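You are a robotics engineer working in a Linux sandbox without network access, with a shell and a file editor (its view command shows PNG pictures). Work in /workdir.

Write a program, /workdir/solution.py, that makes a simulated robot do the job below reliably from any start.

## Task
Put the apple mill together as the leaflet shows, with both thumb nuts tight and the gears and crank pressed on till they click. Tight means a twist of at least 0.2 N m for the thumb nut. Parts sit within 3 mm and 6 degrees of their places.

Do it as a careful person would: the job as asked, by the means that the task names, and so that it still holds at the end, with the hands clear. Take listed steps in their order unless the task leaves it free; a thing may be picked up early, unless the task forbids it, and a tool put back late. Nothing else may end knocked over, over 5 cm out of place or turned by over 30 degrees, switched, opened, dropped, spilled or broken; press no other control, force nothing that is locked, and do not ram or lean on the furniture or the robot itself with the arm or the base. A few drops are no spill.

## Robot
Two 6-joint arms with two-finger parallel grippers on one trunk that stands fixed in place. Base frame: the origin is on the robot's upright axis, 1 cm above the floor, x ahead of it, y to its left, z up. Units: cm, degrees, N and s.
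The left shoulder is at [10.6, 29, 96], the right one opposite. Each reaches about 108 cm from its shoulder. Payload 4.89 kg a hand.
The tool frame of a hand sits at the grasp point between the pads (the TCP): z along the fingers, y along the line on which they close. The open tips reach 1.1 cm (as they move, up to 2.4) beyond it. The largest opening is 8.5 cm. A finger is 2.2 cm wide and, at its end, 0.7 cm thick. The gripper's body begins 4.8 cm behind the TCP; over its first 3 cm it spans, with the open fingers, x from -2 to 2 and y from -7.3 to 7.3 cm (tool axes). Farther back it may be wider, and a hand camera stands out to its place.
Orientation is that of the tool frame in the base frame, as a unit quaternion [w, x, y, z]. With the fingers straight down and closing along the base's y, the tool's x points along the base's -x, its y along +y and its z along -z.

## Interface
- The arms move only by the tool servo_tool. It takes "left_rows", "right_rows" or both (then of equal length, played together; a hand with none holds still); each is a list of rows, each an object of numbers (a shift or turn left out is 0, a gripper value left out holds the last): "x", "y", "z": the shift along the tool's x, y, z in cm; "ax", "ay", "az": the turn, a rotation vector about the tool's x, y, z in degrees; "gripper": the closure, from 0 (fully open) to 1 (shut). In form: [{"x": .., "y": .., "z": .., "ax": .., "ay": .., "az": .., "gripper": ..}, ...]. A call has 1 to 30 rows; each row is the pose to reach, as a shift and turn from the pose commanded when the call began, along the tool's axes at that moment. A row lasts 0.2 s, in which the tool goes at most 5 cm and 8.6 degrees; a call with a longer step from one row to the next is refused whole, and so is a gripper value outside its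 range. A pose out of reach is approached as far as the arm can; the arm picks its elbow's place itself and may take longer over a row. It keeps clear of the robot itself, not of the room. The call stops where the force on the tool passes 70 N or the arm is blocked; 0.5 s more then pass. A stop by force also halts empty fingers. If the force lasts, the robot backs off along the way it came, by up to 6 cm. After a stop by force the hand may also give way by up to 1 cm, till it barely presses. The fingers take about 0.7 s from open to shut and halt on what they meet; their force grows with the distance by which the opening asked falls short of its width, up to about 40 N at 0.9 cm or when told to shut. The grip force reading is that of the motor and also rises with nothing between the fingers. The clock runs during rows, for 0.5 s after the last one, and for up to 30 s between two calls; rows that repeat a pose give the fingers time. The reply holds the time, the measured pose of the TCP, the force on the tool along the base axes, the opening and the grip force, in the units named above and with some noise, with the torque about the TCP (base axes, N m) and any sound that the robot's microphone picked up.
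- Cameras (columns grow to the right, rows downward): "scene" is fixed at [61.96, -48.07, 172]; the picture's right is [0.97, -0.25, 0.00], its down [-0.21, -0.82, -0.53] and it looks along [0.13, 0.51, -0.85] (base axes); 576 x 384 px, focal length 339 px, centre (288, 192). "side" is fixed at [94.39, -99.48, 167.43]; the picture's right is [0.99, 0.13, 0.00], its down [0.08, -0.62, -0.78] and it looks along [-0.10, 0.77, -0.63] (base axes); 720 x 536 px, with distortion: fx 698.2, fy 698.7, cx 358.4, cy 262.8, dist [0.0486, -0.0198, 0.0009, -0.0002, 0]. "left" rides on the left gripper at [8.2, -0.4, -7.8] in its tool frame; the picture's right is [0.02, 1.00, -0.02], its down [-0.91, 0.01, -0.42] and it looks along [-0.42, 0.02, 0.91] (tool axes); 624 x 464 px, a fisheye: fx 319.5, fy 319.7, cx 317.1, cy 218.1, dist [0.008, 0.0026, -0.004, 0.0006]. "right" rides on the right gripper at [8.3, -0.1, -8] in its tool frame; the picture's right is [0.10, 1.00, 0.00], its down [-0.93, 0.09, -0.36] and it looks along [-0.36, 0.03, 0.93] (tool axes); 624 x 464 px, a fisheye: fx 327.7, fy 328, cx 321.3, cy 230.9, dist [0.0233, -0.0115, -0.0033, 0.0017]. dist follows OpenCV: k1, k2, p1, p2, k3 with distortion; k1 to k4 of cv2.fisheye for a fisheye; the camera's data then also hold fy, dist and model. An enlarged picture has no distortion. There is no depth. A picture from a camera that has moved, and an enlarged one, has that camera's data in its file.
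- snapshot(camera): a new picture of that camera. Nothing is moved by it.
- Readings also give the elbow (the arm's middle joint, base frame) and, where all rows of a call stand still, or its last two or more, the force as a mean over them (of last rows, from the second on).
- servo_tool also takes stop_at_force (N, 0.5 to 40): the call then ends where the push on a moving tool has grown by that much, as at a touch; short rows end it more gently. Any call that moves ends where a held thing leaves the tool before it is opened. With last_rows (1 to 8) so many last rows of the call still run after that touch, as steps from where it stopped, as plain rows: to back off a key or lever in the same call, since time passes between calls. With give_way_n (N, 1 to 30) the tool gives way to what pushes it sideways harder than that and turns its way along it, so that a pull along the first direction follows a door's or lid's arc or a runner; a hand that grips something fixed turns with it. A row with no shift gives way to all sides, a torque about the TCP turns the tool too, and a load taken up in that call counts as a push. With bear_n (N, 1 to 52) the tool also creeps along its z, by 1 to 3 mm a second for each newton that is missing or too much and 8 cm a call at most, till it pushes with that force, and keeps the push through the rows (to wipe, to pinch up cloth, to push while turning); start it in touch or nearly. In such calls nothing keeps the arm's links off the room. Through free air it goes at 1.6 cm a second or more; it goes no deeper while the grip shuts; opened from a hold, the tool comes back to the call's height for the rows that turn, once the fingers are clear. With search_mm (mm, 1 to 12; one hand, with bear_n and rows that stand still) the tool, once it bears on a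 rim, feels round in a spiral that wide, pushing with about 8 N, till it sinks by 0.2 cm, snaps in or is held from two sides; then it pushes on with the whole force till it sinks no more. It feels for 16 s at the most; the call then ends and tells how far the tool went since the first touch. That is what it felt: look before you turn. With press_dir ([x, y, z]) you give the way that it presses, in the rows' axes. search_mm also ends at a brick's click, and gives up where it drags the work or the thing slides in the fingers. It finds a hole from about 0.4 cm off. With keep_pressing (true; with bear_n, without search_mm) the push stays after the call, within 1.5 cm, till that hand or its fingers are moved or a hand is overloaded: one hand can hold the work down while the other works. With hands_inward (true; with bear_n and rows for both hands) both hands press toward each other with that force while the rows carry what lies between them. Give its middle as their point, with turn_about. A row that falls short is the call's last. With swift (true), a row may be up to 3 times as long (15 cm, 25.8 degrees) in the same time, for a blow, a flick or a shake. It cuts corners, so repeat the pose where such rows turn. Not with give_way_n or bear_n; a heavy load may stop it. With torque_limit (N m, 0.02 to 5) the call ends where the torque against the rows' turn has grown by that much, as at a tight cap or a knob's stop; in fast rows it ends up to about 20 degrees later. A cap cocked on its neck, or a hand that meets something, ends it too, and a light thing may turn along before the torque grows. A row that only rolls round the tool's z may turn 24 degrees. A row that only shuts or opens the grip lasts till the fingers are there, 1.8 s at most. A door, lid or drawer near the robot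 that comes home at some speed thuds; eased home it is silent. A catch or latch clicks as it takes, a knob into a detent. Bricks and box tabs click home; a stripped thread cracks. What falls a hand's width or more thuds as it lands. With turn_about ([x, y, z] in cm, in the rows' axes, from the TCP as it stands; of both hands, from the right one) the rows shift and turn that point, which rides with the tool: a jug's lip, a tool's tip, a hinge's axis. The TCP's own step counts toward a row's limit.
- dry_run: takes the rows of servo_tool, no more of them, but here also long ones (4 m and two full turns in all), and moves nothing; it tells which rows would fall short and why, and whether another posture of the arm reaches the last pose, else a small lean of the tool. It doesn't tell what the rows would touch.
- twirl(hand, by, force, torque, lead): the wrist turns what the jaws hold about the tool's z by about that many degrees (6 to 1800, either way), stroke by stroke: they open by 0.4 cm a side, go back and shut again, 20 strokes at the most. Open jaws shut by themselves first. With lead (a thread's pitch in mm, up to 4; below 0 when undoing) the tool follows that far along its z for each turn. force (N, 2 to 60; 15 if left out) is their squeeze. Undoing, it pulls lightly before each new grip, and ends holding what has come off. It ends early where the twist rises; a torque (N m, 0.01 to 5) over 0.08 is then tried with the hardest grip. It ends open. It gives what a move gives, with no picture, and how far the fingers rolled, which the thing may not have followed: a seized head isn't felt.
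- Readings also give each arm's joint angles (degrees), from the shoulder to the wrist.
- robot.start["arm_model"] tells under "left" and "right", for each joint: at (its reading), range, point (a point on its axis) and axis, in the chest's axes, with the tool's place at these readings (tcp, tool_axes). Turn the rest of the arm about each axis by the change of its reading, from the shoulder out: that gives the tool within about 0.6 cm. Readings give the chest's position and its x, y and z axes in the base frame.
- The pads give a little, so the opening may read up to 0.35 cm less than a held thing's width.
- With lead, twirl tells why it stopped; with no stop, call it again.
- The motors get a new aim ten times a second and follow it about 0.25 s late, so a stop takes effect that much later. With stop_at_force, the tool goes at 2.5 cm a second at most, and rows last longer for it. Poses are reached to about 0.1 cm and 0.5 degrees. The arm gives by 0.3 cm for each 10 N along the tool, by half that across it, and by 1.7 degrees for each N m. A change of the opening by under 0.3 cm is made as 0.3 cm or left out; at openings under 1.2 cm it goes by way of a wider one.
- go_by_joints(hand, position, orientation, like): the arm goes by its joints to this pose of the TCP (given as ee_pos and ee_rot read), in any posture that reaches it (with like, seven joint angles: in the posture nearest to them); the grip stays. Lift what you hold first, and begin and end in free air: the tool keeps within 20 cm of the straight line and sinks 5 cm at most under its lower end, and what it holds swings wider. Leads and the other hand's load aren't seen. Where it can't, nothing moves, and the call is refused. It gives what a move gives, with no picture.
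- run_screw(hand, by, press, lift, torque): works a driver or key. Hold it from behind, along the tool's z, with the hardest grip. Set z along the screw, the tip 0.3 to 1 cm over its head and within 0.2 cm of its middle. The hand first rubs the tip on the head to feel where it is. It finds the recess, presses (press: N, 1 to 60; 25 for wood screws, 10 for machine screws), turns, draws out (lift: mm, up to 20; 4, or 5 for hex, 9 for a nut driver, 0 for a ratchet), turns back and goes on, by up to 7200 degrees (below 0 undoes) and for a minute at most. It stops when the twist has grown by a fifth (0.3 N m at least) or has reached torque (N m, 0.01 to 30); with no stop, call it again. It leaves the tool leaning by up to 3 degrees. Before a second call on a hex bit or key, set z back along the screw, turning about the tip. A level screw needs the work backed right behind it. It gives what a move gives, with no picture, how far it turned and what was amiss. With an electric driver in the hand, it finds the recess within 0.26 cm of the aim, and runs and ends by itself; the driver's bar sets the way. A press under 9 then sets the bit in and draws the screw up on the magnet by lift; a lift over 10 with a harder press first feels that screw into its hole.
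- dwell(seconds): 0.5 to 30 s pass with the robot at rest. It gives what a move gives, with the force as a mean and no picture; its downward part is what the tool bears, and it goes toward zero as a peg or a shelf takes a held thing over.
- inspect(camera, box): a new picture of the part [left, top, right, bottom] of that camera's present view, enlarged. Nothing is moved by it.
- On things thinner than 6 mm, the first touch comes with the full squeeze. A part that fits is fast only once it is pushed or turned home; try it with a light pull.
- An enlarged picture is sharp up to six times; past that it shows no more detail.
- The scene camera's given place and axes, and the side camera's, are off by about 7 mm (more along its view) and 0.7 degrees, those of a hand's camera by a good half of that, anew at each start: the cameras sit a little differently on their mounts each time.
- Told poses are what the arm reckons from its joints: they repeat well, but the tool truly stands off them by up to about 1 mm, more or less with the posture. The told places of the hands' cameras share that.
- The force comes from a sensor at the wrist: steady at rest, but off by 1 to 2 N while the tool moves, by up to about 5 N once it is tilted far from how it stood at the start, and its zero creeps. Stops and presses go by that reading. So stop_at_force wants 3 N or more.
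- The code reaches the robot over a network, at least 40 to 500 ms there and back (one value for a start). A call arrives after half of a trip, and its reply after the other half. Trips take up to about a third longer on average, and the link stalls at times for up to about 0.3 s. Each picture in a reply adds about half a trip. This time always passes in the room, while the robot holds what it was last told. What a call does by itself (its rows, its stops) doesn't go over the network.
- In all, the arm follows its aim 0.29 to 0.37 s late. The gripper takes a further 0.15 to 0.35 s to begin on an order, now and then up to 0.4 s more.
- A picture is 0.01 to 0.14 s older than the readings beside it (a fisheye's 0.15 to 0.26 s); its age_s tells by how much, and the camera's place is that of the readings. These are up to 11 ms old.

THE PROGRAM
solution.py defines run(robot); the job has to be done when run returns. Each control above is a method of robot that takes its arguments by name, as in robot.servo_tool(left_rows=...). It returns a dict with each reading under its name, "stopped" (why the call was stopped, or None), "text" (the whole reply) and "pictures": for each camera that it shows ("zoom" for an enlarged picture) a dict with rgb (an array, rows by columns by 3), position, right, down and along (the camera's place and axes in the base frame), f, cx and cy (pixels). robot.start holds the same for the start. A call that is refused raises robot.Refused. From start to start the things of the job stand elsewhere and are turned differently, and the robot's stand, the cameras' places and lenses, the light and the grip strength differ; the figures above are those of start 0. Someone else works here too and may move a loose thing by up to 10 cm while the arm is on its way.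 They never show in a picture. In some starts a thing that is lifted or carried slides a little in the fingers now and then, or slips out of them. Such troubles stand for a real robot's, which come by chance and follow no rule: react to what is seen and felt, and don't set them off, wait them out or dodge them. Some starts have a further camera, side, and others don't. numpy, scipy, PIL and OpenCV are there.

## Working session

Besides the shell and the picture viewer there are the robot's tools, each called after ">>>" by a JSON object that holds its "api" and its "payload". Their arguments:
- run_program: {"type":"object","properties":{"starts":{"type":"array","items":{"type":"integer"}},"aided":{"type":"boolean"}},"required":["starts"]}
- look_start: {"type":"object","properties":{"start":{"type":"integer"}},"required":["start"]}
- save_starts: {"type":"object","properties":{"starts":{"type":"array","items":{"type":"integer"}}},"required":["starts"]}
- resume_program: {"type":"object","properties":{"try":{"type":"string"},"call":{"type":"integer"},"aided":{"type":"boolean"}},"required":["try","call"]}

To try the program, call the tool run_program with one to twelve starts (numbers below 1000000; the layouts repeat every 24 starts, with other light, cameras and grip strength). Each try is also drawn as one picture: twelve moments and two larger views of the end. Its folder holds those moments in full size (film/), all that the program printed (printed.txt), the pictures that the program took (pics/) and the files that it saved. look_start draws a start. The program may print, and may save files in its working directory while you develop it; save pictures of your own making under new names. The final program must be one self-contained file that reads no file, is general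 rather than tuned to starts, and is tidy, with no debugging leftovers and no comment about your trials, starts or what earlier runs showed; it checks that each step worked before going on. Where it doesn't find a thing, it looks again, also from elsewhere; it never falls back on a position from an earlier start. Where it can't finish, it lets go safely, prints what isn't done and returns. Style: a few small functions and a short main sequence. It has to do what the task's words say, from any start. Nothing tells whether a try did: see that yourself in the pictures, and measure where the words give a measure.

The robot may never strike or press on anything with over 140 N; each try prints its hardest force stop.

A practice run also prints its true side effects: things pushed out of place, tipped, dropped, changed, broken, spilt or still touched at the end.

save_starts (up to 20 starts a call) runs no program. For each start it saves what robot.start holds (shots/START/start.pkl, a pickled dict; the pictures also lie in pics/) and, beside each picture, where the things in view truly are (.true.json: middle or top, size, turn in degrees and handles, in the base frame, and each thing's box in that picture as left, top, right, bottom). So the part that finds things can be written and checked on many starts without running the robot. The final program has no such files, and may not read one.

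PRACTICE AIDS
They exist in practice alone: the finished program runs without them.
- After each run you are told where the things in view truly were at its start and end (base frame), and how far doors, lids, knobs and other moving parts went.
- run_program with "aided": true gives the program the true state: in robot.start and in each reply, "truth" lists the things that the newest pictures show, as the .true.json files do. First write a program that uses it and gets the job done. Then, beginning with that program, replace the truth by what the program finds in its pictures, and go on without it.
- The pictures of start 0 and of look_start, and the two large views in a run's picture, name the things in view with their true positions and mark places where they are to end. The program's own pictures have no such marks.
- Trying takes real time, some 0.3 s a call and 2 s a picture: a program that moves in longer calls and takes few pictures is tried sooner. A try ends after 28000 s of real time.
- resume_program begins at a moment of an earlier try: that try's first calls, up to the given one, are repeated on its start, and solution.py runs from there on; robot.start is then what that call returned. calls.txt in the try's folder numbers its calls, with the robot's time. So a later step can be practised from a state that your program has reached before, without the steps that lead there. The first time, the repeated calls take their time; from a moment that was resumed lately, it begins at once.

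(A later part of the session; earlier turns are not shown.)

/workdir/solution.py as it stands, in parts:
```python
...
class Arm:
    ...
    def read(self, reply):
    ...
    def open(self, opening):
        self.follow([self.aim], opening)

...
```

View /tmp/n234.png

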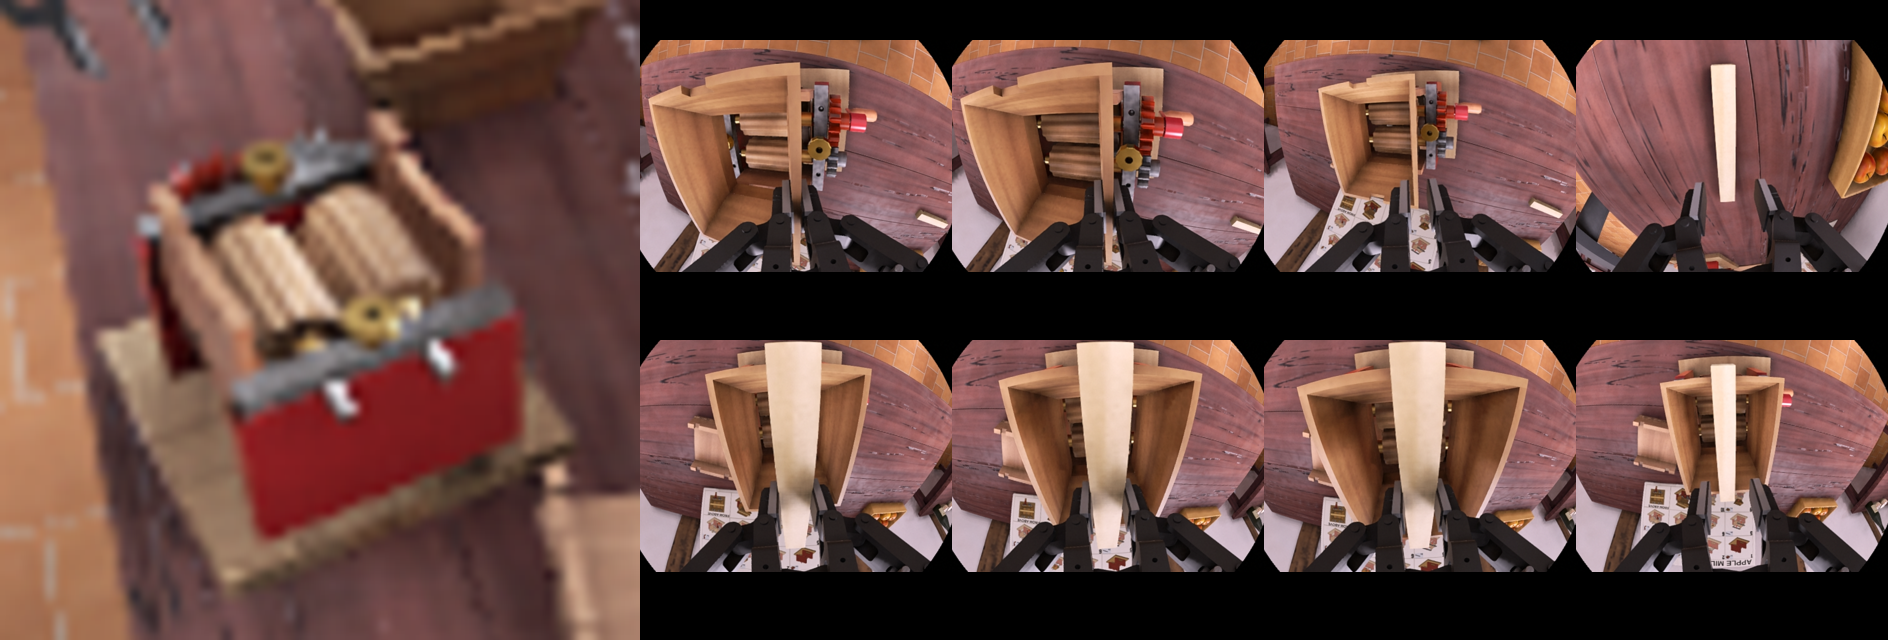

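View /tmp/ends.png

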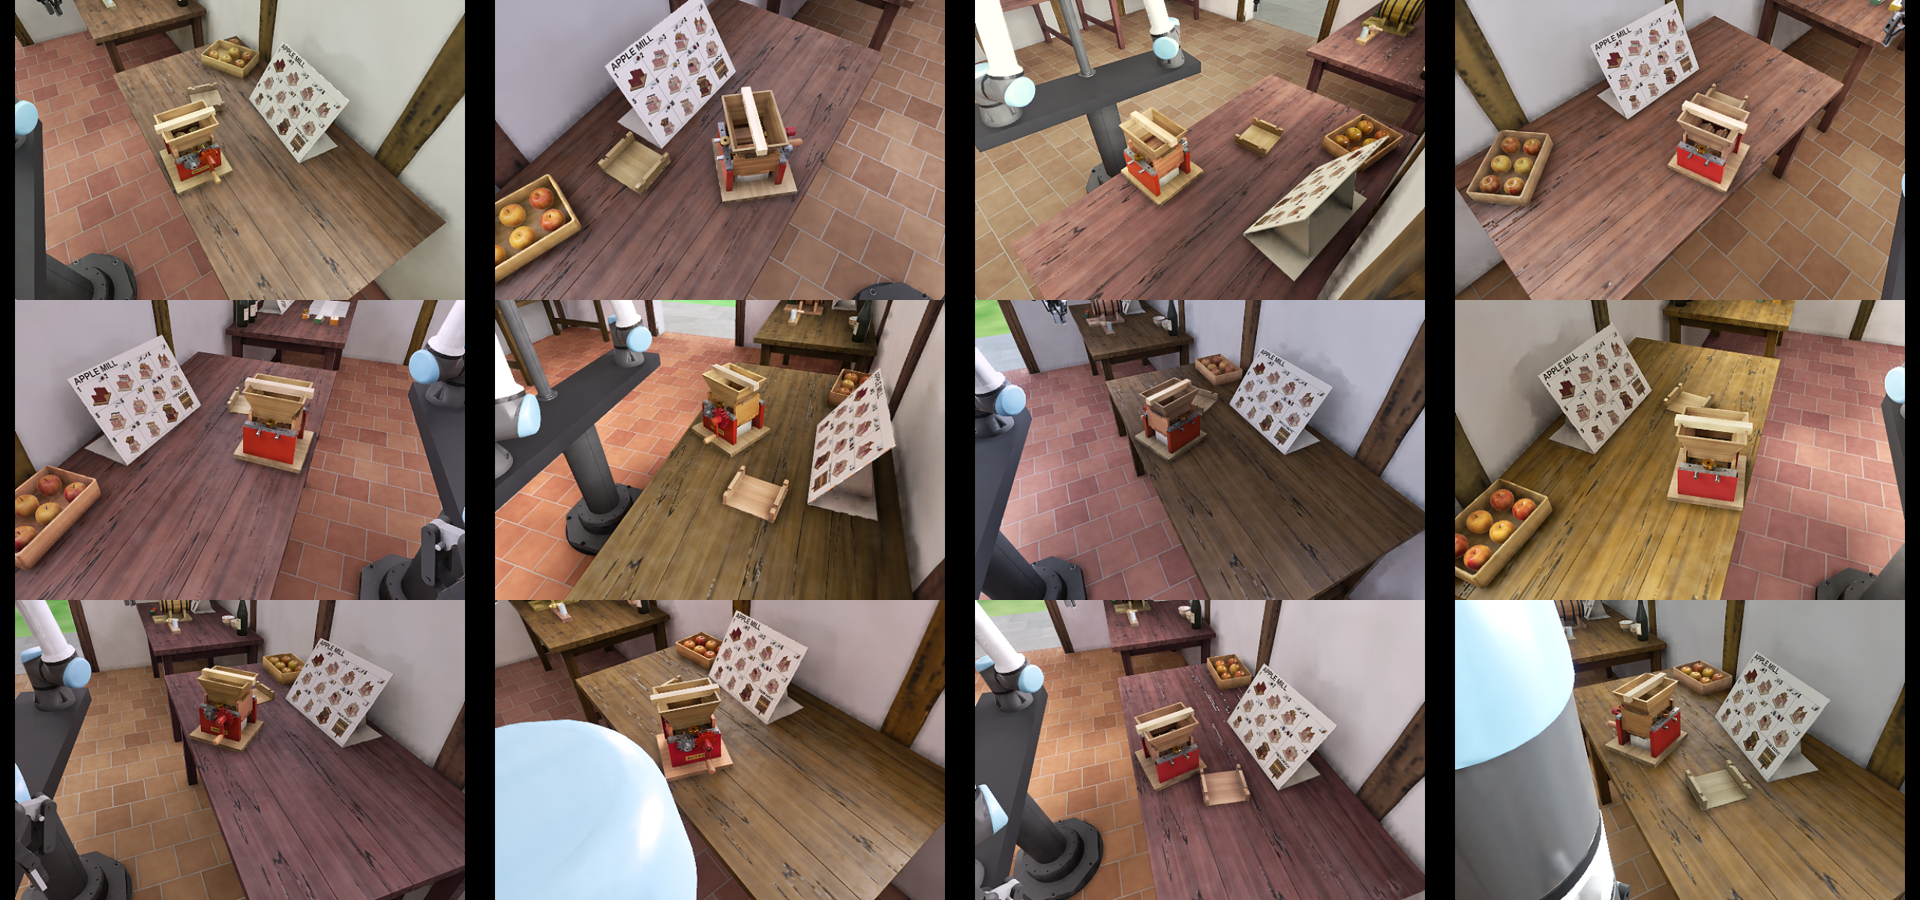

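```bash
cd /workdir && md5sum solution.py && python3 -c "import ast;ast.parse(open('solution.py').read());print('parses')" && grep -nE "open\(|truth|pickle|np\.load|imread|imwrite" solution.py; cat runs/05[78]_start*/printed.txt | sed -E 's/.*slipped.*/slip/; s/.*missed.*/miss/' | sort | uniq -c; grep -nEi "click|twirl|TIGHT" solution.py | cut -c1-200
```

```text
a83789b91d68e014bee9af7b11d9e4b9  solution.py
parses
799:    def open(self, opening):
1602:    arm.open(0)
1646:    arm.open(max(arm.opening, part.grip.width + RELEASE))
1775:        arm.open(arm.opening + RELEASE)
1815:    arm.open(0)
1922:        self.arm.open(self.part.grip.width + RELEASE)
      1 Mishap: the crank is not where it was.
     12 The mill is put together.
      4 miss
     15 slip
749:        self.mounts, self.correction, self.load, self.clicked = [], np.eye(4), None, False
763:        self.clicked |= bool(re.search("heard.*(snap|click)", reply["text"]))
1826:        self.place, self.aside, self.arm.clicked = inv(bench.frame.pose) @ plan.end, np.eye(4), False
1918:    def tighten(self):
1919:        """Runs the nut down; it is tight if the twist rises, but only after the turns that its way takes."""
1925:            self.arm.call("twirl", hand=self.arm.side, by=1800, torque=0.35, lead=10 * PITCH)
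1930:        raise Trouble("the thumb nut doesn't come tight")
1933:        """Pushes harder and harder till the part clicks home, and takes the other hand off the frame."""
1936:            if self.arm.clicked or apart(start, self.arm.pose)[0] > 2.8 or norm(self.arm.force - before) > 56:
1941:        if not self.arm.clicked and self.withdraw():
1942:            raise Trouble(f"the {self.part.kind.name} doesn't click home")
1969:    """Takes hold of a nut that was left on its stud, and tightens it if its thread has caught."""
1977:    fitting.tighten()
2007:            fitting.tighten()
```

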